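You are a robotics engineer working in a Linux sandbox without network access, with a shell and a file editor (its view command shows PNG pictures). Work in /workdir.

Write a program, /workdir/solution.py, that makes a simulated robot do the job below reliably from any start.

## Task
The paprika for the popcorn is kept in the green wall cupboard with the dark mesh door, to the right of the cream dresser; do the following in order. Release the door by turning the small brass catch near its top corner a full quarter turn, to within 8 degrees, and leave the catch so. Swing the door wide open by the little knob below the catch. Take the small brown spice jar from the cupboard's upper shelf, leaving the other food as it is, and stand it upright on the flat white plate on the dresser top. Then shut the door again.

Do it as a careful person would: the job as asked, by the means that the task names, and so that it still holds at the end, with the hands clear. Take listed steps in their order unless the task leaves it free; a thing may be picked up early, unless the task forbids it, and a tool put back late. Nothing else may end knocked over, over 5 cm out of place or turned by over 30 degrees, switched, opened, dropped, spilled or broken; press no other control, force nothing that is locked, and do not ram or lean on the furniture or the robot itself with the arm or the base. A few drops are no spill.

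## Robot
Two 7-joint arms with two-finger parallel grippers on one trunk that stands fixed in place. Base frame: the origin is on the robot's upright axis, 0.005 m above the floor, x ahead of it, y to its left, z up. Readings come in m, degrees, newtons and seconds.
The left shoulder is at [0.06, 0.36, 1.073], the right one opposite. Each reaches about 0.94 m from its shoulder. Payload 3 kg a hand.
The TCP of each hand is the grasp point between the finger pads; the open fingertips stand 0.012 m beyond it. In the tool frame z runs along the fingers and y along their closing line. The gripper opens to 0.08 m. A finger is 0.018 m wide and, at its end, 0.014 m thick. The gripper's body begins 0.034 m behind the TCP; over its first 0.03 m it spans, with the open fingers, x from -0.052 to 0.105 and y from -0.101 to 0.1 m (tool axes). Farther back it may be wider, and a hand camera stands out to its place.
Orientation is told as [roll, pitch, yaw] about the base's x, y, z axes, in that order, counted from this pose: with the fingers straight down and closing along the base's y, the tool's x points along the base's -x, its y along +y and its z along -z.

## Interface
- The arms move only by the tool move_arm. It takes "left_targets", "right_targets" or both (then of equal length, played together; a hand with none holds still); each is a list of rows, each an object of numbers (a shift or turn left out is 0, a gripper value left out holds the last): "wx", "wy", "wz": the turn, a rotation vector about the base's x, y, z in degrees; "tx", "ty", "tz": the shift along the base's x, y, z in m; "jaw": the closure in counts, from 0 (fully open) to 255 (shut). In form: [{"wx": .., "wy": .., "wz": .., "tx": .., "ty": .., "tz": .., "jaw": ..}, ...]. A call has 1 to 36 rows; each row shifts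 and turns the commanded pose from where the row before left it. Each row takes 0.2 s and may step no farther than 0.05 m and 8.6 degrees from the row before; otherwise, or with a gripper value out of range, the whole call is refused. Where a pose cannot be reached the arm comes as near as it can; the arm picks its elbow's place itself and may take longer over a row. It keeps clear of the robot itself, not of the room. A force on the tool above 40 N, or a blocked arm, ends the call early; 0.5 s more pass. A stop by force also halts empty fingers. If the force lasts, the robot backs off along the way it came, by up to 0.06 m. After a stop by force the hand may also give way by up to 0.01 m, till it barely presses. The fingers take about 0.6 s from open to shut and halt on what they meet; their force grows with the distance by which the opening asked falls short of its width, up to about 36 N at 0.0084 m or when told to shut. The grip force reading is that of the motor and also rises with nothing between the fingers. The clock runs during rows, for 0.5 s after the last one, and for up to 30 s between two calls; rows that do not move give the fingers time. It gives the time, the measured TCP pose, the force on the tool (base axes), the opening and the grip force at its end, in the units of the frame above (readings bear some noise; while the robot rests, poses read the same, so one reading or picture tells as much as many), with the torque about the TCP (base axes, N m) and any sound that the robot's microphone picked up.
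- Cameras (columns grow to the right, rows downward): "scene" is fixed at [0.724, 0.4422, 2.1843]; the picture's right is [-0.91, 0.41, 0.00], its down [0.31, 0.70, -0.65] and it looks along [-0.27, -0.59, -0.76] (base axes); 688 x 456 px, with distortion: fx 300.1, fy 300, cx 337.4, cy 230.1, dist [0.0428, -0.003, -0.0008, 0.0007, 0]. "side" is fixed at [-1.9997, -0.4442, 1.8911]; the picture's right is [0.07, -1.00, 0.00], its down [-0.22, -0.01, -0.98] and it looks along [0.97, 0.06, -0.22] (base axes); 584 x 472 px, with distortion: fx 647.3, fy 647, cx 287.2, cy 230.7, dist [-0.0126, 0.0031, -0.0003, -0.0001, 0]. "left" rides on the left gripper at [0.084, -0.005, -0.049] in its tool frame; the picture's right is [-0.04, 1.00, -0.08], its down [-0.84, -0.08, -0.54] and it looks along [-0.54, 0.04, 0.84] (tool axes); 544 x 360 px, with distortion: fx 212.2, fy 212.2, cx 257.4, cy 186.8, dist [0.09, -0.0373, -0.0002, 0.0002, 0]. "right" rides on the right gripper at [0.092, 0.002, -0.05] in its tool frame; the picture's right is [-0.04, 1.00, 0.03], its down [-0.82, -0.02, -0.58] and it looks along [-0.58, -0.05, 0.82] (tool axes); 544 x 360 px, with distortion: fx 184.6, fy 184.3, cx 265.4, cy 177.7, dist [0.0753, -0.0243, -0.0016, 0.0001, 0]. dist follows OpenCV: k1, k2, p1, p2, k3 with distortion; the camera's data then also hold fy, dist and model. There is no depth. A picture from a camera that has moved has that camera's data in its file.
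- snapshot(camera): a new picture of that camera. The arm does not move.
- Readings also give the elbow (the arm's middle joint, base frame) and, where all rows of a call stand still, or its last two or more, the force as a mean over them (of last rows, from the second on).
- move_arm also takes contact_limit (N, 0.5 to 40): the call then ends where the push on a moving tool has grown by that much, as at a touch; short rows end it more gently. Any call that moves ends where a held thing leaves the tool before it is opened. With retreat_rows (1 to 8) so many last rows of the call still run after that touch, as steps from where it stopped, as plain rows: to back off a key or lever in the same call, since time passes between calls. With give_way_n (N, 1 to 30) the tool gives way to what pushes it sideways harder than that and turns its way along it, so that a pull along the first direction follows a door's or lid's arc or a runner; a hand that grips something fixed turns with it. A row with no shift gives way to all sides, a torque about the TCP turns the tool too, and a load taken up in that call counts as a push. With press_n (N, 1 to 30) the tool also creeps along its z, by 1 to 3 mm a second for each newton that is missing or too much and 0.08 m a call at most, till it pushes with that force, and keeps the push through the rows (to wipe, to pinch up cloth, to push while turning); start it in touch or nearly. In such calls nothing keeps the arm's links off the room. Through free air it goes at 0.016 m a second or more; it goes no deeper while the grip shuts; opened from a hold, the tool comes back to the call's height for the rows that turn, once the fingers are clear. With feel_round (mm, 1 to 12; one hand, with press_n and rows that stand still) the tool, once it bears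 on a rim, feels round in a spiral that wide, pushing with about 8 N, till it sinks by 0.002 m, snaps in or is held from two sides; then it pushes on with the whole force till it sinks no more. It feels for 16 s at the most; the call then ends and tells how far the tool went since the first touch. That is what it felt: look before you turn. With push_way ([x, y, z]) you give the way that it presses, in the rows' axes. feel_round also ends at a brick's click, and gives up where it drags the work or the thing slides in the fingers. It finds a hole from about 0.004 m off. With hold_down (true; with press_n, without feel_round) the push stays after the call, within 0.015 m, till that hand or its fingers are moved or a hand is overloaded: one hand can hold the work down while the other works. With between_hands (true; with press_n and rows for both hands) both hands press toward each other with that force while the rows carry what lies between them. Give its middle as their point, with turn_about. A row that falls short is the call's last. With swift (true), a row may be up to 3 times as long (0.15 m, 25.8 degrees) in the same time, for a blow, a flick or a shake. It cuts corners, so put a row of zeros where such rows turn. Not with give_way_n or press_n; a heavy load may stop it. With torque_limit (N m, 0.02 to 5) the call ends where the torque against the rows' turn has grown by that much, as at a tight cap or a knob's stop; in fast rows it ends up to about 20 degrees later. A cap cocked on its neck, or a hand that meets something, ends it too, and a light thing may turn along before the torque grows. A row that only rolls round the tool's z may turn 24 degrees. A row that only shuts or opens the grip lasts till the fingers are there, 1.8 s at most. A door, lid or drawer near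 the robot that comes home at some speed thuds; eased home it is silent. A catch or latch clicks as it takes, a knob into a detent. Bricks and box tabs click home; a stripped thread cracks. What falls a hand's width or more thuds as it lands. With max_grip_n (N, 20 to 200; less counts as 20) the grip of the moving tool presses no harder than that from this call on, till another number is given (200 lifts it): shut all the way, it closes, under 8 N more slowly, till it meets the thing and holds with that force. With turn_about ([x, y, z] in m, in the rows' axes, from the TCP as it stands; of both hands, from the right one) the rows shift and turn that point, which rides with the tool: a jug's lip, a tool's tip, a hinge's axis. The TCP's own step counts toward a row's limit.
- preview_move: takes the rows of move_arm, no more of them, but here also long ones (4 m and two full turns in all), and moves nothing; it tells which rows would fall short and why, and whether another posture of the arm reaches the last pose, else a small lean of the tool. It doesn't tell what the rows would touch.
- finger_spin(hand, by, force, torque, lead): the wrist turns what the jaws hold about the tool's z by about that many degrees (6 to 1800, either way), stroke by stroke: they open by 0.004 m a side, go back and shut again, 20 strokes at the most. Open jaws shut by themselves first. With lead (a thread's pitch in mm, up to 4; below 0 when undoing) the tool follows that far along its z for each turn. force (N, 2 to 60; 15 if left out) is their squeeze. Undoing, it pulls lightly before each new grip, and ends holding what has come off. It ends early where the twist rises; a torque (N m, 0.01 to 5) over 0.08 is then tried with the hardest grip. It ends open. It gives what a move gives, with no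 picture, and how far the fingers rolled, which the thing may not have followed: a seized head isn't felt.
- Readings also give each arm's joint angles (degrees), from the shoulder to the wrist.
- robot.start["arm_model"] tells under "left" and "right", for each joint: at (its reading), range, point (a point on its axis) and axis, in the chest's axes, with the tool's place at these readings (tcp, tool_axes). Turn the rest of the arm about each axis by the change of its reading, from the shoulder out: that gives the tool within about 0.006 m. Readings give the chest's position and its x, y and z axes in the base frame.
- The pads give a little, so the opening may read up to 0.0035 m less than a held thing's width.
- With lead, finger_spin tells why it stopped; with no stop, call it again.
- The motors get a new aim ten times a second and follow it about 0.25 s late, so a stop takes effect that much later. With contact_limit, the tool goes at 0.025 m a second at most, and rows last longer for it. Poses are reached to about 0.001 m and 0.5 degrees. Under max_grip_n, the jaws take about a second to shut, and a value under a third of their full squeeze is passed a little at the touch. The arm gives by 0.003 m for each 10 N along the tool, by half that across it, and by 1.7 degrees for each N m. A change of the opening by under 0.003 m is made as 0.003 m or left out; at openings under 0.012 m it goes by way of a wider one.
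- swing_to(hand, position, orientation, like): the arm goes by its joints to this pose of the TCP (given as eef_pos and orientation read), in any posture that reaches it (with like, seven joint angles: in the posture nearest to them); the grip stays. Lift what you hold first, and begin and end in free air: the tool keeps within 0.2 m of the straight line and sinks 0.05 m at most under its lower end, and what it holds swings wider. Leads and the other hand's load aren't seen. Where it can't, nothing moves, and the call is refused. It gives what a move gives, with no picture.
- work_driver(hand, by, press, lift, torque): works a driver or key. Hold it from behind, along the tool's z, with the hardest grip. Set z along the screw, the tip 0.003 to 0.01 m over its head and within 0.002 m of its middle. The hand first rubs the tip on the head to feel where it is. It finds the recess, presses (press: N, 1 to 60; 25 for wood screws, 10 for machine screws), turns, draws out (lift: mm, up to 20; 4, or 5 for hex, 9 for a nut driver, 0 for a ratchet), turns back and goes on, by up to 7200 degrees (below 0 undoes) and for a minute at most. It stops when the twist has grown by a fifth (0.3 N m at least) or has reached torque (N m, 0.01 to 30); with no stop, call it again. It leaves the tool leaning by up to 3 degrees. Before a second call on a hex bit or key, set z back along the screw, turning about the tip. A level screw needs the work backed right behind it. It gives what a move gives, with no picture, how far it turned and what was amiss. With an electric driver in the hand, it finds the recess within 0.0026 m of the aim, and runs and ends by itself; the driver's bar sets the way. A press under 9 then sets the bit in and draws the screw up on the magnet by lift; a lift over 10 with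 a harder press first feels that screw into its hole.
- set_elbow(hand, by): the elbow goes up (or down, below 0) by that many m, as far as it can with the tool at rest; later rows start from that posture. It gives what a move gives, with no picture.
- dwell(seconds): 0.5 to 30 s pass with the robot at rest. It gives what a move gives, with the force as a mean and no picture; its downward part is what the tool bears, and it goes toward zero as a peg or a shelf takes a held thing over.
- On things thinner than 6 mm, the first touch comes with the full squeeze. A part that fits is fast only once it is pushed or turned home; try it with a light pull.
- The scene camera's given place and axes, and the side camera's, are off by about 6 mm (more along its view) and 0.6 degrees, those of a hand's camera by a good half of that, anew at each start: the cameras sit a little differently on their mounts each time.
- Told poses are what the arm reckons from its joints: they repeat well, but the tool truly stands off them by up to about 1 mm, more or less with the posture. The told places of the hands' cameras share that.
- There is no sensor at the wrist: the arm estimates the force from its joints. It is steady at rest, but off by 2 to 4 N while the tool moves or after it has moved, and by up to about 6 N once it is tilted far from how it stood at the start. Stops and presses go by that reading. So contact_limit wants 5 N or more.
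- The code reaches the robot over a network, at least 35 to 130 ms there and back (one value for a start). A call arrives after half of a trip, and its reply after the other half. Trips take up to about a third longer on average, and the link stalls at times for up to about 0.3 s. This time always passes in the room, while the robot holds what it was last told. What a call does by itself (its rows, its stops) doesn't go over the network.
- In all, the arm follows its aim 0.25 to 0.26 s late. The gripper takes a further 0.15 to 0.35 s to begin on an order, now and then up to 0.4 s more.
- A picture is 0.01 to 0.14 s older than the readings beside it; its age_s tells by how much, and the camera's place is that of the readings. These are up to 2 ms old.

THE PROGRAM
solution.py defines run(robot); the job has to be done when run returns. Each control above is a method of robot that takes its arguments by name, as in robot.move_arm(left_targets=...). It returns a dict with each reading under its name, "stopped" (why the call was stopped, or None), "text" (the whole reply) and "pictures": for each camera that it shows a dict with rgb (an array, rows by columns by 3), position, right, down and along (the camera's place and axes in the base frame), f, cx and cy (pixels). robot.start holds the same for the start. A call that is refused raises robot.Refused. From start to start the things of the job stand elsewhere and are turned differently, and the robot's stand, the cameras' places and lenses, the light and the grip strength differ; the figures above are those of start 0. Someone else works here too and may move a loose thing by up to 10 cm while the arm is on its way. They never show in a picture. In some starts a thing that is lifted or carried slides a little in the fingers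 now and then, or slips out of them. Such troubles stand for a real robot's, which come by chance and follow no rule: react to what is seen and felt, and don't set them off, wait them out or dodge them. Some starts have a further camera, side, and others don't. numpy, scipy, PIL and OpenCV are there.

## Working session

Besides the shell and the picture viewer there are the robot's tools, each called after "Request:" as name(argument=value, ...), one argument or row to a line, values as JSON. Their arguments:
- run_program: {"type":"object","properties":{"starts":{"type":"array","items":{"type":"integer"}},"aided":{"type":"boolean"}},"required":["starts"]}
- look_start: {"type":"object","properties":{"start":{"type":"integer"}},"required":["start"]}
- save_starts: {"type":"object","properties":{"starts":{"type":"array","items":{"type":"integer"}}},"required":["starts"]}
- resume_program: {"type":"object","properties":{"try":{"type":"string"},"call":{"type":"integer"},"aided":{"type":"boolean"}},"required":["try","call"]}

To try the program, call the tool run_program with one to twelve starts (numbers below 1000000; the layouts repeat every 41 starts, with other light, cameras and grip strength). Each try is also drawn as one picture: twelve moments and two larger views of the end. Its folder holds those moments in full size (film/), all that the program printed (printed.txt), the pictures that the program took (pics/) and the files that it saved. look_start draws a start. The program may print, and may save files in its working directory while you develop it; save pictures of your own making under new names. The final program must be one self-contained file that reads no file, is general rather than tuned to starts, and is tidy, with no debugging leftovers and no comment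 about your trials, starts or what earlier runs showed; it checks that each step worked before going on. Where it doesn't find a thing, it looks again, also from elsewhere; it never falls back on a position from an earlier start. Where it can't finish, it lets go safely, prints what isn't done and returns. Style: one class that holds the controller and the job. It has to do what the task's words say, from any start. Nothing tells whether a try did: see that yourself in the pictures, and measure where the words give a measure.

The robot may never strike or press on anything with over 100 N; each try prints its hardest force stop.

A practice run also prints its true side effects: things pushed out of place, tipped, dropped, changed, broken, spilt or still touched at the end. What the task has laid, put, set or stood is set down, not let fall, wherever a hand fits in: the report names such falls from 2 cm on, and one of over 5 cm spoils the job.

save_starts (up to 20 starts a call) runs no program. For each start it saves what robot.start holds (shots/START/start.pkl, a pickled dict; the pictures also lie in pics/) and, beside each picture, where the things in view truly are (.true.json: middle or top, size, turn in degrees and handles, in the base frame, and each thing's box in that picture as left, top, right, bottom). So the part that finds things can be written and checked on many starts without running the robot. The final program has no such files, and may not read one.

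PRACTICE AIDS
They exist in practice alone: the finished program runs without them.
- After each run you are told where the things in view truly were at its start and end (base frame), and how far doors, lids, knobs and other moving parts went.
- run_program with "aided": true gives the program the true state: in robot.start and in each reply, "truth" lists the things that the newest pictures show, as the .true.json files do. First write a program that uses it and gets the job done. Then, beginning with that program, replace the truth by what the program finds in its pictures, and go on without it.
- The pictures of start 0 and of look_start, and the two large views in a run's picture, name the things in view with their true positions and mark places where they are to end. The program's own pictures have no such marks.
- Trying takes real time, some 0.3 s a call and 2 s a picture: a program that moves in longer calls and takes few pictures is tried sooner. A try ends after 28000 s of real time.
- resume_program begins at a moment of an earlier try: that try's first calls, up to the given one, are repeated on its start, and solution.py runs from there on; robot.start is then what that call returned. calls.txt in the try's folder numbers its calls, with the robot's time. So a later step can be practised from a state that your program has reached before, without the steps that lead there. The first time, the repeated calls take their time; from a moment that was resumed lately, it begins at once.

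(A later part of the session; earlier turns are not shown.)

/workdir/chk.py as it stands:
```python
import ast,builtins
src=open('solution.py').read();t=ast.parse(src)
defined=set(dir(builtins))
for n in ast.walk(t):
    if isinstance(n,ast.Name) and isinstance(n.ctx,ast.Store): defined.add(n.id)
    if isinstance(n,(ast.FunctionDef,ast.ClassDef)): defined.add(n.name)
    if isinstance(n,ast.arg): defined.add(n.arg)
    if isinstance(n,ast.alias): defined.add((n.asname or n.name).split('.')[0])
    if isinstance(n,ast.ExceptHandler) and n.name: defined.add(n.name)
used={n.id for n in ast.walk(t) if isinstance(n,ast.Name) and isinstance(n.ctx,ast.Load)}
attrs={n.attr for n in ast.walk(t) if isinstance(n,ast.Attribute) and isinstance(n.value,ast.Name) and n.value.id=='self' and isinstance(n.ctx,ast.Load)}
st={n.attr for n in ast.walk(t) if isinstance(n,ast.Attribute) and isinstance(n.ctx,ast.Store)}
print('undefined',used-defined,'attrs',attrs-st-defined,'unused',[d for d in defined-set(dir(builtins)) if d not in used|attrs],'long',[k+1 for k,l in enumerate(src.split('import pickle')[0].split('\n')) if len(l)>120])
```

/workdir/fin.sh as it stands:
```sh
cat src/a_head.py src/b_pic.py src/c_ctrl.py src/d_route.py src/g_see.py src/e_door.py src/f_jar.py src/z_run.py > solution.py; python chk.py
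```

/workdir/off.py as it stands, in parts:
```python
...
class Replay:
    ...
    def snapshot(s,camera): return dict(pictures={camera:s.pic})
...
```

Request:
run_program(
  starts=[50,52,53,55,56,57],
)

```text
start 50: the program ran to its end; ended at 205 s after 81 calls; force stops 0; side effects: none; picture: runs/061_start50/film.png
truly, at the start (base frame, m): meat safe catch middle [0.75, -0.701, 1.491], turned to -0.0 degrees (shut 0.0, open 90.0); meat safe door middle [0.558, -0.745, 1.411], turned to 0.0 degrees (shut 0.0, open 105.0); spice jar middle [0.54, -0.983, 1.455], turned 93.0 degrees; enamel plate middle [0.672, 0.174, 0.861], turned 7.0 degrees; cheese wheel middle [0.477, -0.869, 1.242], turned 150.0 degrees; sandwich press lid middle [0.034, -0.789, 0.934], turned to -0.0 degrees (shut 0.0, open 100.0); grater crank middle [0.649, 0.553, 0.939], turned to 0.0 degrees (shut 0.0, open 360.0); mould drawer middle [0.951, 0.154, 1.307], slid to 0.0 (shut 0.0, open 0.122); left shutter middle [0.081, -0.924, 1.641], turned to 158.6 degrees (shut 0.0, open 170.0); enamel mug middle [0.923, 0.122, 1.431], turned -133.0 degrees
truly, at the end (base frame, m): meat safe catch middle [0.766, -0.7, 1.506], turned to 90.0 degrees (shut 0.0, open 90.0); meat safe door middle [0.558, -0.745, 1.411], turned to -0.0 degrees (shut 0.0, open 105.0); spice jar middle [0.54, -0.983, 1.455], turned 93.0 degrees; enamel plate middle [0.672, 0.174, 0.861], turned 7.0 degrees; dry salami middle [0.621, -0.84, 1.44], turned -168.0 degrees; dry salami middle [0.669, -0.911, 1.44], turned -173.0 degrees; ham sandwich middle [0.685, -0.847, 1.224]; grater crank middle [0.649, 0.553, 0.939], turned to 0.0 degrees (shut 0.0, open 360.0); napkin ring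 drawer middle [1.016, -0.406, 1.307], slid to 0.0 (shut 0.0, open 0.122); tea ball drawer middle [1.029, -0.518, 1.307], slid to 0.0 (shut 0.0, open 0.122); mould drawer middle [0.951, 0.154, 1.307], slid to 0.0 (shut 0.0, open 0.122); enamel mug middle [0.923, 0.122, 1.431], turned -133.0 degrees; cheese wheel middle [0.477, -0.869, 1.242], turned 150.0 degrees
truly, parts that move: meat safe catch turns from 0 (shut) to 90 (open) degrees: -0 at the start, -0 to 90 on the way, 90 at the end; meat safe door turns from 0 (shut) to 105 (open) degrees: 0 at the start, 0 to 105 on the way, -0 at the end; sandwich press lid turns from 0 (shut) to 100 (open) degrees: -0 at the start, -0 to -0 on the way, -0 at the end; grater crank turns from 0 (shut) to 360 (open) degrees: 0 at the start, 0 to 0 on the way, 0 at the end; mould drawer slides from 0 (shut) to 122 (open) mm: 0 at the start, 0 to 0 on the way, 0 at the end; left shutter turns from 0 (shut) to 170 (open) degrees: 158.6 at the start, 158.6 to 158.6 on the way, 158.6 at the end; tea ball drawer slides from 0 (shut) to 122 (open) mm: 0 at the start, 0 to 0 on the way, 0 at the end; napkin ring drawer slides from 0 (shut) to 122 (open) mm: 0 at the start, 0 to 0 on the way, 0 at the end
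Not done: stand the jar on the plate (the arm can't reach the jar without touching the cupboard).

start 52: the program ran to its end; ended at 268 s after 123 calls; force stops 0; side effects: none; picture: runs/061_start52/film.png
truly, at the start (base frame, m): meat safe catch middle [0.714, -0.732, 1.507], turned to -0.0 degrees (shut 0.0, open 90.0); meat safe door middle [0.52, -0.769, 1.426], turned to 0.0 degrees (shut 0.0, open 105.0); spice jar middle [0.475, -0.821, 1.476], turned 1.0 degrees; enamel plate middle [0.663, 0.145, 0.877], turned 5.0 degrees; cheese wheel middle [0.435, -0.874, 1.261], turned 168.0 degrees; grater crank middle [0.652, 0.526, 0.954], turned to 0.0 degrees (shut 0.0, open 360.0); sandwich press lid middle [-0.005, -0.797, 0.95], turned to -0.0 degrees (shut 0.0, open 100.0); lard pot middle [0.902, 0.592, 1.444], turned -85.0 degrees; lard pot lid middle [0.902, 0.592, 1.46], turned -85.0 degrees; sunflower oil bottle middle [0.932, 0.469, 1.563], turned -85.0 degrees; mould drawer middle [0.942, 0.117, 1.323], slid to 0.0 (shut 0.0, open 0.122)
truly, at the end (base frame, m): meat safe catch middle [0.729, -0.731, 1.522], turned to 90.0 degrees (shut 0.0, open 90.0); meat safe door middle [0.52, -0.769, 1.426], turned to -0.0 degrees (shut 0.0, open 105.0); spice jar middle [0.655, 0.148, 0.912], turned 83.0 degrees; enamel plate middle [0.663, 0.145, 0.877], turned 5.0 degrees; dry salami middle [0.637, -0.848, 1.456], turned -160.0 degrees; grater crank middle [0.652, 0.526, 0.954], turned to 0.0 degrees (shut 0.0, open 360.0); dry salami middle [0.659, -0.937, 1.456], turned 179.0 degrees; ham sandwich middle [0.644, -0.875, 1.24]; napkin ring drawer middle [0.989, -0.445, 1.323], slid to 0.0 (shut 0.0, open 0.122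); lard pot middle [0.902, 0.592, 1.444], turned -85.0 degrees; tea ball drawer middle [0.998, -0.558, 1.323], slid to 0.0 (shut 0.0, open 0.122); lard pot lid middle [0.902, 0.592, 1.46], turned -85.0 degrees; cheese wheel middle [0.435, -0.874, 1.261], turned 168.0 degrees; sunflower oil bottle middle [0.932, 0.469, 1.563], turned -85.0 degrees; mould drawer middle [0.942, 0.117, 1.323], slid to 0.0 (shut 0.0, open 0.122)
truly, parts that move: meat safe catch turns from 0 (shut) to 90 (open) degrees: -0 at the start, -0 to 90 on the way, 90 at the end; meat safe door turns from 0 (shut) to 105 (open) degrees: 0 at the start, 0 to 105 on the way, -0 at the end; grater crank turns from 0 (shut) to 360 (open) degrees: 0 at the start, 0 to 0 on the way, 0 at the end; sandwich press lid turns from 0 (shut) to 100 (open) degrees: -0 at the start, -0 to -0 on the way, -0 at the end; mould drawer slides from 0 (shut) to 122 (open) mm: 0 at the start, 0 to 0 on the way, 0 at the end; tea ball drawer slides from 0 (shut) to 122 (open) mm: 0 at the start, 0 to 0 on the way, 0 at the end; napkin ring drawer slides from 0 (shut) to 122 (open) mm: 0 at the start, 0 to 0 on the way, 0 at the end; egg cup drawer slides from 0 (shut) to 122 (open) mm: 0 at the start, 0 to 0 on the way, 0 at the end

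start 53: the program ran to its end; ended at 386 s after 152 calls; force stops 0; side effects: spice broken; spice was dropped, not set down; spice jar was let fall 6145 cm into its place; picture: runs/061_start53/film.png
truly, at the start (base frame, m): meat safe catch middle [0.606, -0.805, 1.491], turned to -0.0 degrees (shut 0.0, open 90.0); meat safe door middle [0.411, -0.83, 1.411], turned to 0.0 degrees (shut 0.0, open 105.0); spice jar middle [0.314, -0.908, 1.456], turned -161.0 degrees; enamel plate middle [0.608, 0.073, 0.861], turned 1.0 degrees; lard pot lid middle [0.873, 0.505, 1.444], turned -89.0 degrees; cheese wheel middle [0.37, -0.948, 1.242], turned 151.0 degrees; grater crank middle [0.62, 0.454, 0.939], turned to 0.0 degrees (shut 0.0, open 360.0); sunflower oil bottle middle [0.896, 0.38, 1.548], turned -89.0 degrees
truly, at the end (base frame, m): meat safe catch middle [0.621, -0.805, 1.507], turned to 90.0 degrees (shut 0.0, open 90.0); meat safe door middle [0.411, -0.83, 1.411], turned to -0.0 degrees (shut 0.0, open 105.0); spice jar middle [62.435, 10.833, -59.996], turned 51.0 degrees; enamel plate middle [0.629, 0.001, 0.861], turned 0.0 degrees; dry salami middle [0.537, -0.906, 1.441], turned 163.0 degrees; lard pot lid middle [0.873, 0.505, 1.444], turned -89.0 degrees; grater crank middle [0.62, 0.454, 0.939], turned to 0.0 degrees (shut 0.0, open 360.0); sunflower oil bottle middle [0.896, 0.38, 1.548], turned -89.0 degrees; dry salami middle [0.506, -1.007, 1.441], turned -178.0 degrees; ham sandwich middle [0.528, -0.944, 1.224]; napkin ring drawer middle [0.898, -0.536, 1.307], slid to 0.0 (shut 0.0, open 0.122); tea ball drawer middle [0.9, -0.648, 1.307], slid to 0.0 (shut 0.0, open 0.122); cheese wheel middle [0.37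, -0.948, 1.242], turned 151.0 degrees; enamel mug middle [0.839, -0.313, 1.432], turned -176.0 degrees; egg cup drawer middle [0.895, -0.423, 1.307], slid to 0.0 (shut 0.0, open 0.122)
truly, parts that move: meat safe catch turns from 0 (shut) to 90 (open) degrees: -0 at the start, -0 to 90 on the way, 90 at the end; meat safe door turns from 0 (shut) to 105 (open) degrees: 0 at the start, 0 to 105 on the way, -0 at the end; grater crank turns from 0 (shut) to 360 (open) degrees: 0 at the start, 0 to 0 on the way, 0 at the end; dial scale pan slides from 0 (shut) to 30 (open) mm: 0 at the start, 0 to 0 on the way, 0 at the end; egg cup drawer slides from 0 (shut) to 122 (open) mm: 0 at the start, 0 to 0 on the way, 0 at the end; cake candle drawer slides from 0 (shut) to 122 (open) mm: 0 at the start, 0 to 0 on the way, 0 at the end; tea ball drawer slides from 0 (shut) to 122 (open) mm: 0 at the start, 0 to 0 on the way, 0 at the end; napkin ring drawer slides from 0 (shut) to 122 (open) mm: 0 at the start, 0 to 0 on the way, 0 at the end
At 217 s: heard: thud
At 217 s: stopped in row 5 (right hand): the held thing left the tool; the commanded pose is now the measured one
At 219 s: heard: crash, thud
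Not done: stand the jar on the plate (no jar stands on the upper shelf).

start 55: the program ran to its end; ended at 405 s after 173 calls; force stops 0; side effects: none; picture: runs/061_start55/film.png
truly, at the start (base frame, m): meat safe catch middle [0.586, -0.813, 1.506], turned to -0.0 degrees (shut 0.0, open 90.0); meat safe door middle [0.389, -0.821, 1.425], turned to 0.0 degrees (shut 0.0, open 105.0); spice jar middle [0.303, -0.871, 1.474], turned -154.0 degrees; enamel plate middle [0.665, 0.062, 0.876], turned -4.0 degrees; cheese wheel middle [0.345, -0.91, 1.256], turned -150.0 degrees; grater crank middle [0.709, 0.44, 0.953], turned to 0.0 degrees (shut 0.0, open 360.0); lard pot middle [0.966, 0.469, 1.443], turned -94.0 degrees; dry salami middle [0.482, -0.901, 1.455], turned 148.0 degrees; lard pot lid middle [0.966, 0.469, 1.459], turned -94.0 degrees
truly, at the end (base frame, m): meat safe catch middle [0.601, -0.814, 1.521], turned to 90.0 degrees (shut 0.0, open 90.0); meat safe door middle [0.389, -0.821, 1.425], turned to -0.0 degrees (shut 0.0, open 105.0); spice jar middle [0.665, 0.067, 0.91], turned -38.0 degrees; enamel plate middle [0.665, 0.062, 0.876], turned -4.0 degrees; dry salami middle [0.482, -0.901, 1.455], turned 148.0 degrees; grater crank middle [0.709, 0.44, 0.953], turned to 0.0 degrees (shut 0.0, open 360.0); dry salami middle [0.476, -0.99, 1.455], turned 163.0 degrees; cheese wheel middle [0.345, -0.91, 1.256], turned -150.0 degrees; ham sandwich middle [0.496, -0.944, 1.239]; napkin ring drawer middle [0.9, -0.569, 1.322], slid to 0.0 (shut 0.0, open 0.122); tea ball drawer middle [0.893, -0.682, 1.322], slid to 0.0 (shut 0.0, open 0.122); lard pot middle [0.966, 0.469, 1.443], turned -94.0 degrees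; lard pot lid middle [0.966, 0.469, 1.459], turned -94.0 degrees
truly, parts that move: meat safe catch turns from 0 (shut) to 90 (open) degrees: -0 at the start, -0 to 90 on the way, 90 at the end; meat safe door turns from 0 (shut) to 105 (open) degrees: 0 at the start, 0 to 105 on the way, -0 at the end; grater crank turns from 0 (shut) to 360 (open) degrees: 0 at the start, 0 to 0 on the way, 0 at the end; dial scale pan slides from 0 (shut) to 30 (open) mm: 0 at the start, 0 to 0 on the way, 0 at the end; tea ball drawer slides from 0 (shut) to 122 (open) mm: 0 at the start, 0 to 0 on the way, 0 at the end; napkin ring drawer slides from 0 (shut) to 122 (open) mm: 0 at the start, 0 to 0 on the way, 0 at the end; calendar weekday dial turns from 0 (shut) to 270 (open) degrees: 27.1 at the start, 27.1 to 27.1 on the way, 27.1 at the end; calendar month dial turns from 0 (shut) to 308 (open) degrees: 63.7 at the start, 63.7 to 63.7 on the way, 63.7 at the end

start 56: the program ran to its end; ended at 415 s after 168 calls; force stops 0; side effects: none; picture: runs/061_start56/film.png
truly, at the start (base frame, m): meat safe catch middle [0.611, -0.799, 1.502], turned to -0.0 degrees (shut 0.0, open 90.0); meat safe door middle [0.416, -0.823, 1.422], turned to 0.0 degrees (shut 0.0, open 105.0); spice jar middle [0.276, -0.886, 1.468], turned -34.0 degrees; enamel plate middle [0.591, 0.061, 0.872], turned 179.0 degrees; lard pot middle [0.891, 0.508, 1.44], turned -89.0 degrees; grater crank middle [0.638, 0.459, 0.95], turned to 0.0 degrees (shut 0.0, open 360.0); lard pot lid middle [0.891, 0.508, 1.455], turned -89.0 degrees; cheese wheel middle [0.38, -0.959, 1.255], turned 172.0 degrees; sunflower oil bottle middle [0.913, 0.383, 1.559], turned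 -89.0 degrees
truly, at the end (base frame, m): meat safe catch middle [0.626, -0.799, 1.518], turned to 90.0 degrees (shut 0.0, open 90.0); meat safe door middle [0.416, -0.823, 1.422], turned to -0.0 degrees (shut 0.0, open 105.0); spice jar middle [0.586, 0.061, 0.904], turned 81.0 degrees; enamel plate middle [0.591, 0.061, 0.872], turned 179.0 degrees; dry salami middle [0.515, -0.907, 1.451], turned 171.0 degrees; lard pot middle [0.891, 0.508, 1.44], turned -89.0 degrees; grater crank middle [0.638, 0.459, 0.95], turned to 0.0 degrees (shut 0.0, open 360.0); dry salami middle [0.446, -0.975, 1.451], turned 157.0 degrees; lard pot lid middle [0.891, 0.508, 1.455], turned -89.0 degrees; ham sandwich middle [0.532, -0.937, 1.235]; sunflower oil bottle middle [0.913, 0.383, 1.559], turned -89.0 degrees; cheese wheel middle [0.38, -0.959, 1.255], turned 172.0 degrees; tea ball drawer middle [0.907, -0.646, 1.318], slid to 0.0 (shut 0.0, open 0.122); napkin ring drawer middle [0.906, -0.533, 1.318], slid to 0.0 (shut 0.0, open 0.122)
truly, parts that move: meat safe catch turns from 0 (shut) to 90 (open) degrees: -0 at the start, -0 to 90 on the way, 90 at the end; meat safe door turns from 0 (shut) to 105 (open) degrees: 0 at the start, 0 to 105 on the way, -0 at the end; grater crank turns from 0 (shut) to 360 (open) degrees: 0 at the start, 0 to 0 on the way, 0 at the end; dial scale pan slides from 0 (shut) to 30 (open) mm: 0 at the start, 0 to 0 on the way, 0 at the end; tea ball drawer slides from 0 (shut) to 122 (open) mm: 0 at the start, 0 to 0 on the way, 0 at the end; napkin ring drawer slides from 0 (shut) to 122 (open) mm: 0 at the start, 0 to 0 on the way, 0 at the end; calendar weekday dial turns from 0 (shut) to 270 (open) degrees: 99.6 at the start, 99.6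 to 99.6 on the way, 99.6 at the end; egg cup drawer slides from 0 (shut) to 122 (open) mm: 0 at the start, 0 to 0 on the way, 0 at the end

start 57: the program ran to its end; ended at 320 s after 140 calls; force stops 0; side effects: none; picture: runs/061_start57/film.png
truly, at the start (base frame, m): meat safe catch middle [0.652, -0.8, 1.502], turned to -0.0 degrees (shut 0.0, open 90.0); meat safe door middle [0.456, -0.822, 1.421], turned to 0.0 degrees (shut 0.0, open 105.0); spice jar middle [0.371, -0.899, 1.47], turned -177.0 degrees; enamel plate middle [0.667, 0.079, 0.872], turned 1.0 degrees; cheese wheel middle [0.367, -1.003, 1.252], turned 133.0 degrees; grater crank middle [0.684, 0.459, 0.949], turned to 0.0 degrees (shut 0.0, open 360.0); lard pot lid middle [0.937, 0.506, 1.455], turned -89.0 degrees; ham sandwich middle [0.572, -0.937, 1.235]; dry salami middle [0.58, -0.887, 1.451], turned -165.0 degrees; sunflower oil bottle middle [0.959, 0.382, 1.558], turned -89.0 degrees; sandwich press lid middle [-0.07, -0.811, 0.945], turned to -0.0 degrees (shut 0.0, open 100.0)
truly, at the end (base frame, m): meat safe catch middle [0.667, -0.8, 1.517], turned to 90.0 degrees (shut 0.0, open 90.0); meat safe door middle [0.456, -0.822, 1.421], turned to -0.0 degrees (shut 0.0, open 105.0); spice jar middle [0.668, 0.076, 0.907], turned -87.0 degrees; enamel plate middle [0.667, 0.079, 0.872], turned 1.0 degrees; dry salami middle [0.58, -0.887, 1.451], turned -165.0 degrees; grater crank middle [0.684, 0.459, 0.949], turned to 0.0 degrees (shut 0.0, open 360.0); dry salami middle [0.549, -0.993, 1.451], turned -180.0 degrees; ham sandwich middle [0.572, -0.937, 1.235]; lard pot lid middle [0.937, 0.506, 1.455], turned -89.0 degrees; tea ball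 drawer middle [0.949, -0.647, 1.318], slid to 0.0 (shut 0.0, open 0.122); napkin ring drawer middle [0.948, -0.534, 1.318], slid to 0.0 (shut 0.0, open 0.122); sunflower oil bottle middle [0.959, 0.382, 1.558], turned -89.0 degrees
truly, parts that move: meat safe catch turns from 0 (shut) to 90 (open) degrees: -0 at the start, -0 to 90 on the way, 90 at the end; meat safe door turns from 0 (shut) to 105 (open) degrees: 0 at the start, 0 to 105 on the way, -0 at the end; grater crank turns from 0 (shut) to 360 (open) degrees: 0 at the start, 0 to 0 on the way, 0 at the end; sandwich press lid turns from 0 (shut) to 100 (open) degrees: -0 at the start, -0 to -0 on the way, -0 at the end; dial scale pan slides from 0 (shut) to 30 (open) mm: 0 at the start, 0 to 0 on the way, 0 at the end; tea ball drawer slides from 0 (shut) to 122 (open) mm: 0 at the start, 0 to 0 on the way, 0 at the end; napkin ring drawer slides from 0 (shut) to 122 (open) mm: 0 at the start, 0 to 0 on the way, 0 at the end; calendar weekday dial turns from 0 (shut) to 270 (open) degrees: 211.2 at the start, 211.2 to 211.2 on the way, 211.2 at the end
```

```bash
cd /workdir && awk '$2>165 && $2<235' runs/061_start53/calls.txt | tr '\n' ';'; ls runs/061_start53/pics | grep png | tr '\n' ' '; ls runs/061_start53/film
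```

```text
64 165.3 s move_arm;65 168.9 s move_arm;66 172.5 s move_arm;67 176.2 s move_arm;68 179.8 s move_arm;69 184.0 s move_arm;70 187.0 s move_arm;71 191.4 s move_arm;72 195.1 s move_arm;73 196.4 s set_elbow;74 198.4 s move_arm;75 198.5 s snapshot;76 200.6 s move_arm;77 202.6 s move_arm;78 202.6 s snapshot;79 204.8 s move_arm;80 204.9 s snapshot;81 207.6 s move_arm;82 208.7 s move_arm;83 210.5 s move_arm;84 211.4 s move_arm;85 213.5 s move_arm;86 216.8 s move_arm;87 218.6 s move_arm;88 220.6 s move_arm;89 221.7 s move_arm;90 222.8 s move_arm;91 225.3 s move_arm;92 225.4 s snapshot;93 227.0 s move_arm;94 227.1 s snapshot;95 228.8 s move_arm;96 228.9 s snapshot;97 230.7 s move_arm;98 232.1 s set_elbow;000_left.png 000_right.png 000_scene.png 000_side.png 004_right.png 009_right.png 012_right.png 016_right.png 023_right.png 041_right.png 057_right.png 072_right.png 074_right.png 099_right.png 102_right.png 104_right.png 118_right.png 120_right.png 122_right.png 131_right.png 138_right.png 166_right.png 179_right.png 186_right.png 00_0s.png
01_18s.png
02_51s.png
03_70s.png
04_91s.png
05_111s.png
06_151s.png
07_184s.png
08_219s.png
09_260s.png
10_333s.png
11_386s.png
```

View /workdir/runs/061_start53/film.png

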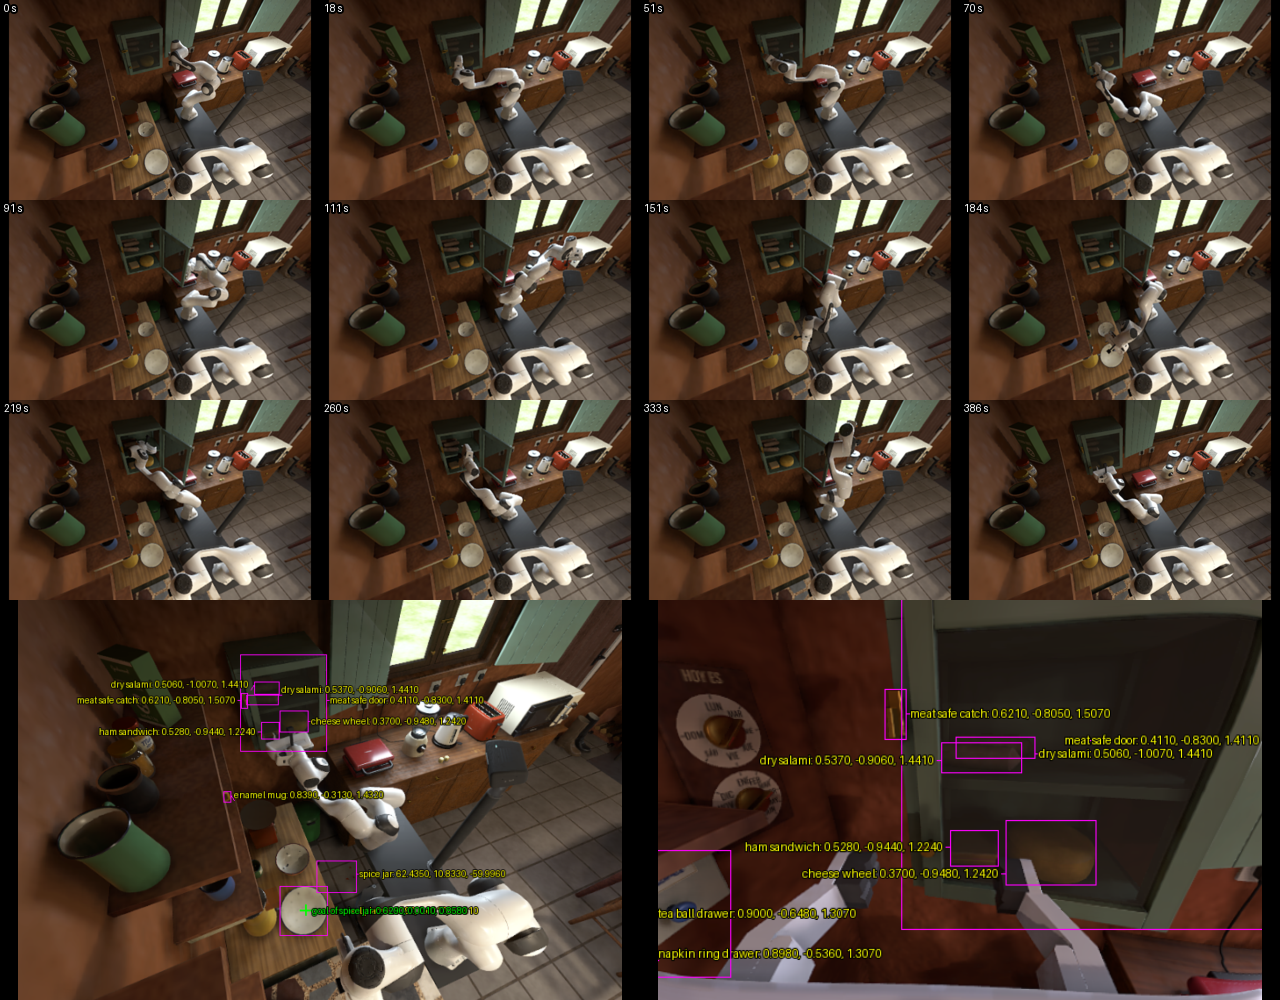

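```bash
cd /workdir && cat > stub.py <<'E'
def run(robot):
    b=robot.start;print({k:v for k,v in b.items() if k.startswith(('right_','stop'))},[l for l in b['text'].split('\n') if not l.startswith(('left_','right_','chest','time'))])
    a=robot.snapshot(camera='right');print([t for t in a.get('truth',[]) if t['name']=='spice jar'])
E
cp stub.py solution.py
```

```text
(no output)
```

Request:
resume_program(
  try="061_start53",
  call=85,
  aided=true,
)

```text
start 53: the program ran to its end; ended at 214 s after 1 calls; force stops 0; side effects: spice is still touched; picture: runs/062_start53/film.png
truly, at the start (base frame, m): meat safe catch middle [0.606, -0.805, 1.491], turned to -0.0 degrees (shut 0.0, open 90.0); meat safe door middle [0.411, -0.83, 1.411], turned to 0.0 degrees (shut 0.0, open 105.0); spice jar middle [0.314, -0.908, 1.456], turned -161.0 degrees; enamel plate middle [0.608, 0.073, 0.861], turned 1.0 degrees; lard pot lid middle [0.873, 0.505, 1.444], turned -89.0 degrees; cheese wheel middle [0.37, -0.948, 1.242], turned 151.0 degrees; grater crank middle [0.62, 0.454, 0.939], turned to 0.0 degrees (shut 0.0, open 360.0); sunflower oil bottle middle [0.896, 0.38, 1.548], turned -89.0 degrees
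truly, at the end (base frame, m): meat safe catch middle [0.621, -0.805, 1.507], turned to 90.0 degrees (shut 0.0, open 90.0); meat safe door middle [0.168, -0.636, 1.411], turned to 105.0 degrees (shut 0.0, open 105.0); spice jar middle [0.319, -0.881, 1.471], turned -170.0 degrees; enamel plate middle [0.629, 0.001, 0.861], turned 0.0 degrees; dry salami middle [0.537, -0.906, 1.441], turned 163.0 degrees; dry salami middle [0.506, -1.007, 1.441], turned -178.0 degrees; cheese wheel middle [0.37, -0.948, 1.242], turned 151.0 degrees; dry salami middle [0.518, -1.078, 1.441], turned 176.0 degrees; ham sandwich middle [0.528, -0.944, 1.224]; lard pot lid middle [0.873, 0.505, 1.444], turned -89.0 degrees; grater crank middle [0.62, 0.454, 0.939], turned to 0.0 degrees (shut 0.0, open 360.0); sunflower oil bottle middle [0.896, 0.38, 1.548], turned -89.0 degrees; left shutter middle [-0.069, -0.992, 1.641], turned to 166.0 degrees (shut 0.0, open 170.0)
truly, parts that move: meat safe catch turns from 0 (shut) to 90 (open) degrees: -0 at the start, -0 to 90 on the way, 90 at the end; meat safe door turns from 0 (shut) to 105 (open) degrees: 0 at the start, 0 to 105 on the way, 105 at the end; grater crank turns from 0 (shut) to 360 (open) degrees: 0 at the start, 0 to 0 on the way, 0 at the end; dial scale pan slides from 0 (shut) to 30 (open) mm: 0 at the start, 0 to 0 on the way, 0 at the end; egg cup drawer slides from 0 (shut) to 122 (open) mm: 0 at the start, 0 to 0 on the way, 0 at the end; cake candle drawer slides from 0 (shut) to 122 (open) mm: 0 at the start, 0 to 0 on the way, 0 at the end; tea ball drawer slides from 0 (shut) to 122 (open) mm: 0 at the start, 0 to 0 on the way, 0 at the end; napkin ring drawer slides from 0 (shut) to 122 (open) mm: 0 at the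 start, 0 to 0 on the way, 0 at the end
{'stopped': None, 'right_eef_pos': [0.3215, -0.8804, 1.4825], 'right_orientation': [10.9, 78.9, 45.0], 'right_wrist_force': [2.2, 0.0, 2.2], 'right_wrist_torque': [0.6, 0.4, -0.24], 'right_finger_gap': 0.0377, 'right_gripper_force': 24.5, 'right_joint angles': [14.0, 44.0, -100.3, 73.3, -28.2, 79.4, -114.0], 'right_elbow': [0.282, -0.388, 1.3099]} ["right joints allow a turn about the tool's z of: [270.0, -100.0]"]
[{'name': 'spice jar', 'centre': [0.319, -0.881, 1.47], 'size': [0.039, 0.039, 0.072], 'yaw': -170.0, 'tilt': 10, 'foot_top_z': [1.431, 1.51]}]
```

Request:
resume_program(
  try="061_start53",
  call=86,
  aided=true,
)

```text
start 53: the program ran to its end; ended at 217 s after 1 calls; force stops 0; side effects: spice broken; spice was dropped, not set down; spice jar was let fall 6145 cm into its place; picture: runs/063_start53/film.png
truly, at the start (base frame, m): meat safe catch middle [0.606, -0.805, 1.491], turned to -0.0 degrees (shut 0.0, open 90.0); meat safe door middle [0.411, -0.83, 1.411], turned to 0.0 degrees (shut 0.0, open 105.0); spice jar middle [0.314, -0.908, 1.456], turned -161.0 degrees; enamel plate middle [0.608, 0.073, 0.861], turned 1.0 degrees; lard pot lid middle [0.873, 0.505, 1.444], turned -89.0 degrees; cheese wheel middle [0.37, -0.948, 1.242], turned 151.0 degrees; grater crank middle [0.62, 0.454, 0.939], turned to 0.0 degrees (shut 0.0, open 360.0); sunflower oil bottle middle [0.896, 0.38, 1.548], turned -89.0 degrees
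truly, at the end (base frame, m): meat safe catch middle [0.621, -0.805, 1.507], turned to 90.0 degrees (shut 0.0, open 90.0); meat safe door middle [0.168, -0.636, 1.411], turned to 105.0 degrees (shut 0.0, open 105.0); spice jar middle [0.289, -0.538, 0.045], turned 51.0 degrees; enamel plate middle [0.629, 0.001, 0.861], turned 0.0 degrees; dry salami middle [0.537, -0.906, 1.441], turned 163.0 degrees; dry salami middle [0.506, -1.007, 1.441], turned -178.0 degrees; cheese wheel middle [0.37, -0.948, 1.242], turned 151.0 degrees; dry salami middle [0.518, -1.078, 1.441], turned 176.0 degrees; ham sandwich middle [0.528, -0.944, 1.224]; lard pot lid middle [0.873, 0.505, 1.444], turned -89.0 degrees; grater crank middle [0.62, 0.454, 0.939], turned to 0.0 degrees (shut 0.0, open 360.0); sunflower oil bottle middle [0.896, 0.38, 1.548], turned -89.0 degrees
truly, parts that move: meat safe catch turns from 0 (shut) to 90 (open) degrees: -0 at the start, -0 to 90 on the way, 90 at the end; meat safe door turns from 0 (shut) to 105 (open) degrees: 0 at the start, 0 to 105 on the way, 105 at the end; grater crank turns from 0 (shut) to 360 (open) degrees: 0 at the start, 0 to 0 on the way, 0 at the end; left shutter turns from 0 (shut) to 170 (open) degrees: 166 at the start, 166 to 166 on the way, 166 at the end
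{'stopped': 'stopped in row 5 (right hand): the held thing left the tool; the commanded pose is now the measured one', 'right_eef_pos': [0.336, -0.8141, 1.4958], 'right_orientation': [-21.3, 78.9, 7.8], 'right_wrist_force': [0.5, 0.7, 2.5], 'right_wrist_torque': [0.49, 0.28, -0.18], 'right_finger_gap': 0.0, 'right_gripper_force': 19.3, 'right_joint angles': [21.4, 46.8, -105.4, 74.0, -28.7, 88.0, -108.8], 'right_elbow': [0.289, -0.355, 1.3049], 'stopped in row 5 (right hand)': 'the held thing left the tool; the commanded pose is now the measured one'} ["right joints allow a turn about the tool's z of: [260.0, -110.0]", 'heard: thud', 'stopped in row 5 (right hand): the held thing left the tool; the commanded pose is now the measured one']
[{'name': 'spice jar', 'centre': [0.299, -0.586, 0.129], 'size': [0.039, 0.039, 0.072], 'yaw': -15.0, 'tilt': 106, 'foot_top_z': [0.097, 0.162]}]
```

```bash
cd /workdir && sh fin.sh && cmp solution.py final_v4.py
```

```text
undefined set() attrs set() unused ['_', 'run', '__init__'] long []
```

Request:
run_program(
  starts=[58,59,61,62,63,64],
)

```text
start 58: the program ran to its end; ended at 407 s after 161 calls; force stops 0; side effects: none; picture: runs/064_start58/film.png
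truly, at the start (base frame, m): meat safe catch middle [0.567, -0.847, 1.504], turned to -0.0 degrees (shut 0.0, open 90.0); meat safe door middle [0.371, -0.861, 1.423], turned to 0.0 degrees (shut 0.0, open 105.0); spice jar middle [0.486, -0.909, 1.471], turned 7.0 degrees; enamel plate middle [0.62, 0.03, 0.874], turned -2.0 degrees; grater crank middle [0.653, 0.409, 0.951], turned to 0.0 degrees (shut 0.0, open 360.0); cheese wheel middle [0.321, -0.982, 1.258], turned -134.0 degrees; sunflower oil bottle middle [0.925, 0.32, 1.56], turned -92.0 degrees
truly, at the end (base frame, m): meat safe catch middle [0.582, -0.847, 1.519], turned to 90.0 degrees (shut 0.0, open 90.0); meat safe door middle [0.371, -0.861, 1.423], turned to -0.0 degrees (shut 0.0, open 105.0); spice jar middle [0.616, 0.039, 0.907], turned 20.0 degrees; enamel plate middle [0.62, 0.03, 0.874], turned -2.0 degrees; dry salami middle [0.467, -0.974, 1.452], turned 175.0 degrees; grater crank middle [0.653, 0.409, 0.951], turned to 0.0 degrees (shut 0.0, open 360.0); dry salami middle [0.455, -1.042, 1.452], turned 178.0 degrees; ham sandwich middle [0.481, -0.98, 1.237]; napkin ring drawer middle [0.874, -0.594, 1.32], slid to 0.0 (shut 0.0, open 0.122); sunflower oil bottle middle [0.925, 0.32, 1.56], turned -92.0 degrees; tea ball drawer middle [0.87, -0.707, 1.32], slid to 0.0 (shut 0.0, open 0.122); cheese wheel middle [0.321, -0.982, 1.258], turned -134.0 degrees; enamel mug middle [0.815, -0.362, 1.444], turned -127.0 degrees; egg cup drawer middle [0.878, -0.481, 1.32], slid to 0.0 (shut 0.0, open 0.122)
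truly, parts that move: meat safe catch turns from 0 (shut) to 90 (open) degrees: -0 at the start, -0 to 90 on the way, 90 at the end; meat safe door turns from 0 (shut) to 105 (open) degrees: 0 at the start, 0 to 105 on the way, -0 at the end; grater crank turns from 0 (shut) to 360 (open) degrees: 0 at the start, 0 to 0 on the way, 0 at the end; dial scale pan slides from 0 (shut) to 30 (open) mm: 0 at the start, 0 to 0 on the way, 0 at the end; egg cup drawer slides from 0 (shut) to 122 (open) mm: 0 at the start, 0 to 0 on the way, 0 at the end; cake candle drawer slides from 0 (shut) to 122 (open) mm: 0 at the start, 0 to 0 on the way, 0 at the end; napkin ring drawer slides from 0 (shut) to 122 (open) mm: 0 at the start, 0 to 0 on the way, 0 at the end; tea ball drawer slides from 0 (shut) to 122 (open) mm: 0 at the start, 0 to 0 on the way, 0 at the end

start 59: the program ran to its end; ended at 451 s after 186 calls; force stops 0; side effects: none; picture: runs/064_start59/film.png
truly, at the start (base frame, m): meat safe catch middle [0.581, -0.869, 1.496], turned to -0.0 degrees (shut 0.0, open 90.0); meat safe door middle [0.385, -0.874, 1.415], turned to 0.0 degrees (shut 0.0, open 105.0); spice jar middle [0.29, -1.064, 1.466], turned -128.0 degrees; enamel plate middle [0.677, 0.004, 0.866], turned -5.0 degrees; cheese wheel middle [0.327, -0.971, 1.248], turned 124.0 degrees; grater crank middle [0.729, 0.381, 0.943], turned to 0.0 degrees (shut 0.0, open 360.0); lard pot middle [0.986, 0.405, 1.433], turned -95.0 degrees; lard pot lid middle [0.986, 0.405, 1.449], turned -95.0 degrees
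truly, at the end (base frame, m): meat safe catch middle [0.597, -0.87, 1.511], turned to 90.0 degrees (shut 0.0, open 90.0); meat safe door middle [0.385, -0.874, 1.415], turned to 0.0 degrees (shut 0.0, open 105.0); spice jar middle [0.672, 0.01, 0.902], turned -53.0 degrees; enamel plate middle [0.677, 0.004, 0.866], turned -5.0 degrees; dry salami middle [0.441, -0.981, 1.444], turned 168.0 degrees; grater crank middle [0.729, 0.381, 0.943], turned to 0.0 degrees (shut 0.0, open 360.0); dry salami middle [0.492, -1.059, 1.444], turned 176.0 degrees; ham sandwich middle [0.489, -0.999, 1.229]; cheese wheel middle [0.327, -0.971, 1.248], turned 124.0 degrees; napkin ring drawer middle [0.9, -0.632, 1.312], slid to 0.0 (shut 0.0, open 0.122); tea ball drawer middle [0.891, -0.745, 1.312], slid to 0.0 (shut 0.0, open 0.122); lard pot middle [0.986, 0.405, 1.433], turned -95.0 degrees; lard pot lid middle [0.986, 0.405, 1.449], turned -95.0 degrees
truly, parts that move: meat safe catch turns from 0 (shut) to 90 (open) degrees: -0 at the start, -0 to 90 on the way, 90 at the end; meat safe door turns from 0 (shut) to 105 (open) degrees: 0 at the start, 0 to 105 on the way, 0 at the end; grater crank turns from 0 (shut) to 360 (open) degrees: 0 at the start, 0 to 0 on the way, 0 at the end; tea ball drawer slides from 0 (shut) to 122 (open) mm: 0 at the start, 0 to 0 on the way, 0 at the end; napkin ring drawer slides from 0 (shut) to 122 (open) mm: 0 at the start, 0 to 0 on the way, 0 at the end; calendar weekday dial turns from 0 (shut) to 270 (open) degrees: 45 at the start, 45 to 45 on the way, 45 at the end; calendar month dial turns from 0 (shut) to 308 (open) degrees: 93.5 at the start, 93.5 to 93.5 on the way, 93.5 at the end; egg cup drawer slides from 0 (shut)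 to 122 (open) mm: 0 at the start, 0 to 0 on the way, 0 at the end

start 61: the program ran to its end; ended at 432 s after 175 calls; force stops 0; side effects: none; picture: runs/064_start61/film.png
truly, at the start (base frame, m): meat safe catch middle [0.561, -0.86, 1.508], turned to -0.0 degrees (shut 0.0, open 90.0); meat safe door middle [0.365, -0.874, 1.427], turned to 0.0 degrees (shut 0.0, open 105.0); spice jar middle [0.295, -0.934, 1.475], turned -99.0 degrees; enamel plate middle [0.616, 0.017, 0.878], turned -2.0 degrees; grater crank middle [0.651, 0.396, 0.955], turned to 0.0 degrees (shut 0.0, open 360.0); cheese wheel middle [0.309, -0.998, 1.262], turned 128.0 degrees; sunflower oil bottle middle [0.922, 0.306, 1.564], turned -92.0 degrees; dry salami middle [0.44, -0.959, 1.458], turned 152.0 degrees
truly, at the end (base frame, m): meat safe catch middle [0.577, -0.861, 1.523], turned to 90.0 degrees (shut 0.0, open 90.0); meat safe door middle [0.365, -0.874, 1.427], turned to 0.0 degrees (shut 0.0, open 105.0); spice jar middle [0.618, 0.017, 0.911], turned -18.0 degrees; enamel plate middle [0.616, 0.017, 0.878], turned -2.0 degrees; dry salami middle [0.44, -0.959, 1.458], turned 152.0 degrees; grater crank middle [0.651, 0.396, 0.955], turned to 0.0 degrees (shut 0.0, open 360.0); dry salami middle [0.448, -1.055, 1.458], turned 178.0 degrees; ham sandwich middle [0.475, -0.994, 1.241]; sunflower oil bottle middle [0.922, 0.306, 1.564], turned -92.0 degrees; napkin ring drawer middle [0.869, -0.608, 1.324], slid to 0.0 (shut 0.0, open 0.122); tea ball drawer middle [0.865, -0.721, 1.324], slid to 0.0 (shut 0.0, open 0.122); cheese wheel middle [0.309, -0.998, 1.262], turned 128.0 degrees
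truly, parts that move: meat safe catch turns from 0 (shut) to 90 (open) degrees: -0 at the start, -0 to 90 on the way, 90 at the end; meat safe door turns from 0 (shut) to 105 (open) degrees: 0 at the start, 0 to 105 on the way, 0 at the end; grater crank turns from 0 (shut) to 360 (open) degrees: 0 at the start, 0 to 0 on the way, 0 at the end; dial scale pan slides from 0 (shut) to 30 (open) mm: 0 at the start, 0 to 0 on the way, 0 at the end; cake candle drawer slides from 0 (shut) to 122 (open) mm: 0 at the start, 0 to 0 on the way, 0 at the end; egg cup drawer slides from 0 (shut) to 122 (open) mm: 0 at the start, 0 to 0 on the way, 0 at the end; napkin ring drawer slides from 0 (shut) to 122 (open) mm: 0 at the start, 0 to 0 on the way, 0 at the end; tea ball drawer slides from 0 (shut) to 122 (open) mm: 0 at the start, 0 to 0 on the way, 0 at the end

start 62: the program ran to its end; ended at 413 s after 181 calls; force stops 0; side effects: none; picture: runs/064_start62/film.png
truly, at the start (base frame, m): meat safe catch middle [0.533, -0.903, 1.51], turned to -0.0 degrees (shut 0.0, open 90.0); meat safe door middle [0.336, -0.901, 1.429], turned to 0.0 degrees (shut 0.0, open 105.0); spice jar middle [0.227, -1.046, 1.478], turned 97.0 degrees; enamel plate middle [0.654, -0.032, 0.88], turned -6.0 degrees; cheese wheel middle [0.26, -0.989, 1.263], turned -133.0 degrees; dry salami middle [0.385, -0.982, 1.459], turned 165.0 degrees; ham sandwich middle [0.437, -1.029, 1.243]; grater crank middle [0.718, 0.343, 0.957], turned to 0.0 degrees (shut 0.0, open 360.0); dry salami middle [0.404, -1.089, 1.459], turned 175.0 degrees; lard pot middle [0.975, 0.359, 1.447], turned -96.0 degrees; lard pot lid middle [0.975, 0.359, 1.463], turned -96.0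 degrees
truly, at the end (base frame, m): meat safe catch middle [0.548, -0.904, 1.525], turned to 90.0 degrees (shut 0.0, open 90.0); meat safe door middle [0.336, -0.901, 1.429], turned to -0.0 degrees (shut 0.0, open 105.0); spice jar middle [0.652, -0.033, 0.914], turned 162.0 degrees; enamel plate middle [0.654, -0.032, 0.88], turned -6.0 degrees; dry salami middle [0.385, -0.982, 1.459], turned 165.0 degrees; grater crank middle [0.718, 0.343, 0.957], turned to 0.0 degrees (shut 0.0, open 360.0); ham sandwich middle [0.437, -1.029, 1.243]; dry salami middle [0.404, -1.089, 1.459], turned 175.0 degrees; cheese wheel middle [0.26, -0.989, 1.263], turned -133.0 degrees; napkin ring drawer middle [0.859, -0.675, 1.326], slid to 0.0 (shut 0.0, open 0.122); tea ball drawer middle [0.846, -0.787, 1.326], slid to 0.0 (shut 0.0, open 0.122); lard pot middle [0.975, 0.359, 1.447], turned -96.0 degrees; lard pot lid middle [0.975, 0.359, 1.463], turned -96.0 degrees
truly, parts that move: meat safe catch turns from 0 (shut) to 90 (open) degrees: -0 at the start, -0 to 90 on the way, 90 at the end; meat safe door turns from 0 (shut) to 105 (open) degrees: 0 at the start, 0 to 105 on the way, -0 at the end; grater crank turns from 0 (shut) to 360 (open) degrees: 0 at the start, 0 to 0 on the way, 0 at the end; dial scale pan slides from 0 (shut) to 30 (open) mm: 0 at the start, 0 to 0 on the way, 0 at the end; egg cup drawer slides from 0 (shut) to 122 (open) mm: 0 at the start, 0 to 0 on the way, 0 at the end; napkin ring drawer slides from 0 (shut) to 122 (open) mm: 0 at the start, 0 to 0 on the way, 0 at the end; tea ball drawer slides from 0 (shut) to 122 (open) mm: 0 at the start, 0 to 0 on the way, 0 at the end; calendar weekday dial turns from 0 (shut) to 270 (open) degrees: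 104.2 at the start, 104.2 to 104.2 on the way, 104.2 at the end

start 63: the program ran to its end; ended at 436 s after 175 calls; force stops 0; side effects: none; picture: runs/064_start63/film.png
truly, at the start (base frame, m): 
truly, at the end (base frame, m): 
truly, parts that move: meat safe catch turns from 0 (shut) to 90 (open) degrees: -0 at the start, -0 to 90 on the way, 90 at the end; meat safe door turns from 0 (shut) to 105 (open) degrees: 0 at the start, 0 to 105 on the way, 69.4 at the end; grater crank turns from 0 (shut) to 360 (open) degrees: 0 at the start, 0 to 0 on the way, 0 at the end; dial scale pan slides from 0 (shut) to 30 (open) mm: 0 at the start, 0 to 0 on the way, 0 at the end; egg cup drawer slides from 0 (shut) to 122 (open) mm: 0 at the start, 0 to 0 on the way, 0 at the end; napkin ring drawer slides from 0 (shut) to 122 (open) mm: 0 at the start, 0 to 0 on the way, 0 at the end; cake candle drawer slides from 0 (shut) to 122 (open) mm: 0 at the start, 0 to 0 on the way, 0 at the end; tea ball drawer slides from 0 (shut) to 122 (open) mm: 0 at the start, 0 to 0 on the way, 0 at the end

start 64: the program ran to its end; ended at 378 s after 168 calls; force stops 0; side effects: none; picture: runs/064_start64/film.png
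truly, at the start (base frame, m): meat safe catch middle [0.64, -0.77, 1.496], turned to -0.0 degrees (shut 0.0, open 90.0); meat safe door middle [0.444, -0.782, 1.415], turned to 0.0 degrees (shut 0.0, open 105.0); spice jar middle [0.369, -0.937, 1.464], turned 152.0 degrees; enamel plate middle [0.702, 0.106, 0.866], turned -2.0 degrees; cheese wheel middle [0.395, -0.908, 1.248], turned -150.0 degrees; grater crank middle [0.739, 0.485, 0.943], turned to 0.0 degrees (shut 0.0, open 360.0); sandwich press lid middle [-0.081, -0.744, 0.939], turned to -0.0 degrees (shut 0.0, open 100.0)
truly, at the end (base frame, m): meat safe catch middle [0.655, -0.771, 1.511], turned to 90.0 degrees (shut 0.0, open 90.0); meat safe door middle [0.444, -0.782, 1.415], turned to -0.0 degrees (shut 0.0, open 105.0); spice jar middle [0.692, 0.109, 0.9], turned -96.0 degrees; enamel plate middle [0.702, 0.106, 0.866], turned -2.0 degrees; dry salami middle [0.565, -0.85, 1.445], turned 170.0 degrees; dry salami middle [0.528, -0.935, 1.445], turned -172.0 degrees; ham sandwich middle [0.553, -0.903, 1.229]; grater crank middle [0.739, 0.485, 0.943], turned to 0.0 degrees (shut 0.0, open 360.0); napkin ring drawer middle [0.95, -0.521, 1.312], slid to 0.0 (shut 0.0, open 0.122); tea ball drawer middle [0.945, -0.634, 1.312], slid to 0.0 (shut 0.0, open 0.122); cheese wheel middle [0.395, -0.908, 1.248], turned -150.0 degrees
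truly, parts that move: meat safe catch turns from 0 (shut) to 90 (open) degrees: -0 at the start, -0 to 90 on the way, 90 at the end; meat safe door turns from 0 (shut) to 105 (open) degrees: 0 at the start, 0 to 100.7 on the way, -0 at the end; grater crank turns from 0 (shut) to 360 (open) degrees: 0 at the start, 0 to 0 on the way, 0 at the end; sandwich press lid turns from 0 (shut) to 100 (open) degrees: -0 at the start, -0 to -0 on the way, -0 at the end; cake candle drawer slides from 0 (shut) to 122 (open) mm: 0 at the start, 0 to 0 on the way, 0 at the end; tea ball drawer slides from 0 (shut) to 122 (open) mm: 0 at the start, 0 to 0 on the way, 0 at the end; napkin ring drawer slides from 0 (shut) to 122 (open) mm: 0 at the start, 0 to 0 on the way, 0 at the end; calendar weekday dial turns from 0 (shut) to 270 (open) degrees: 164.8 at the start, 164.8 to 164.8 on the way, 164.8 at the end
```

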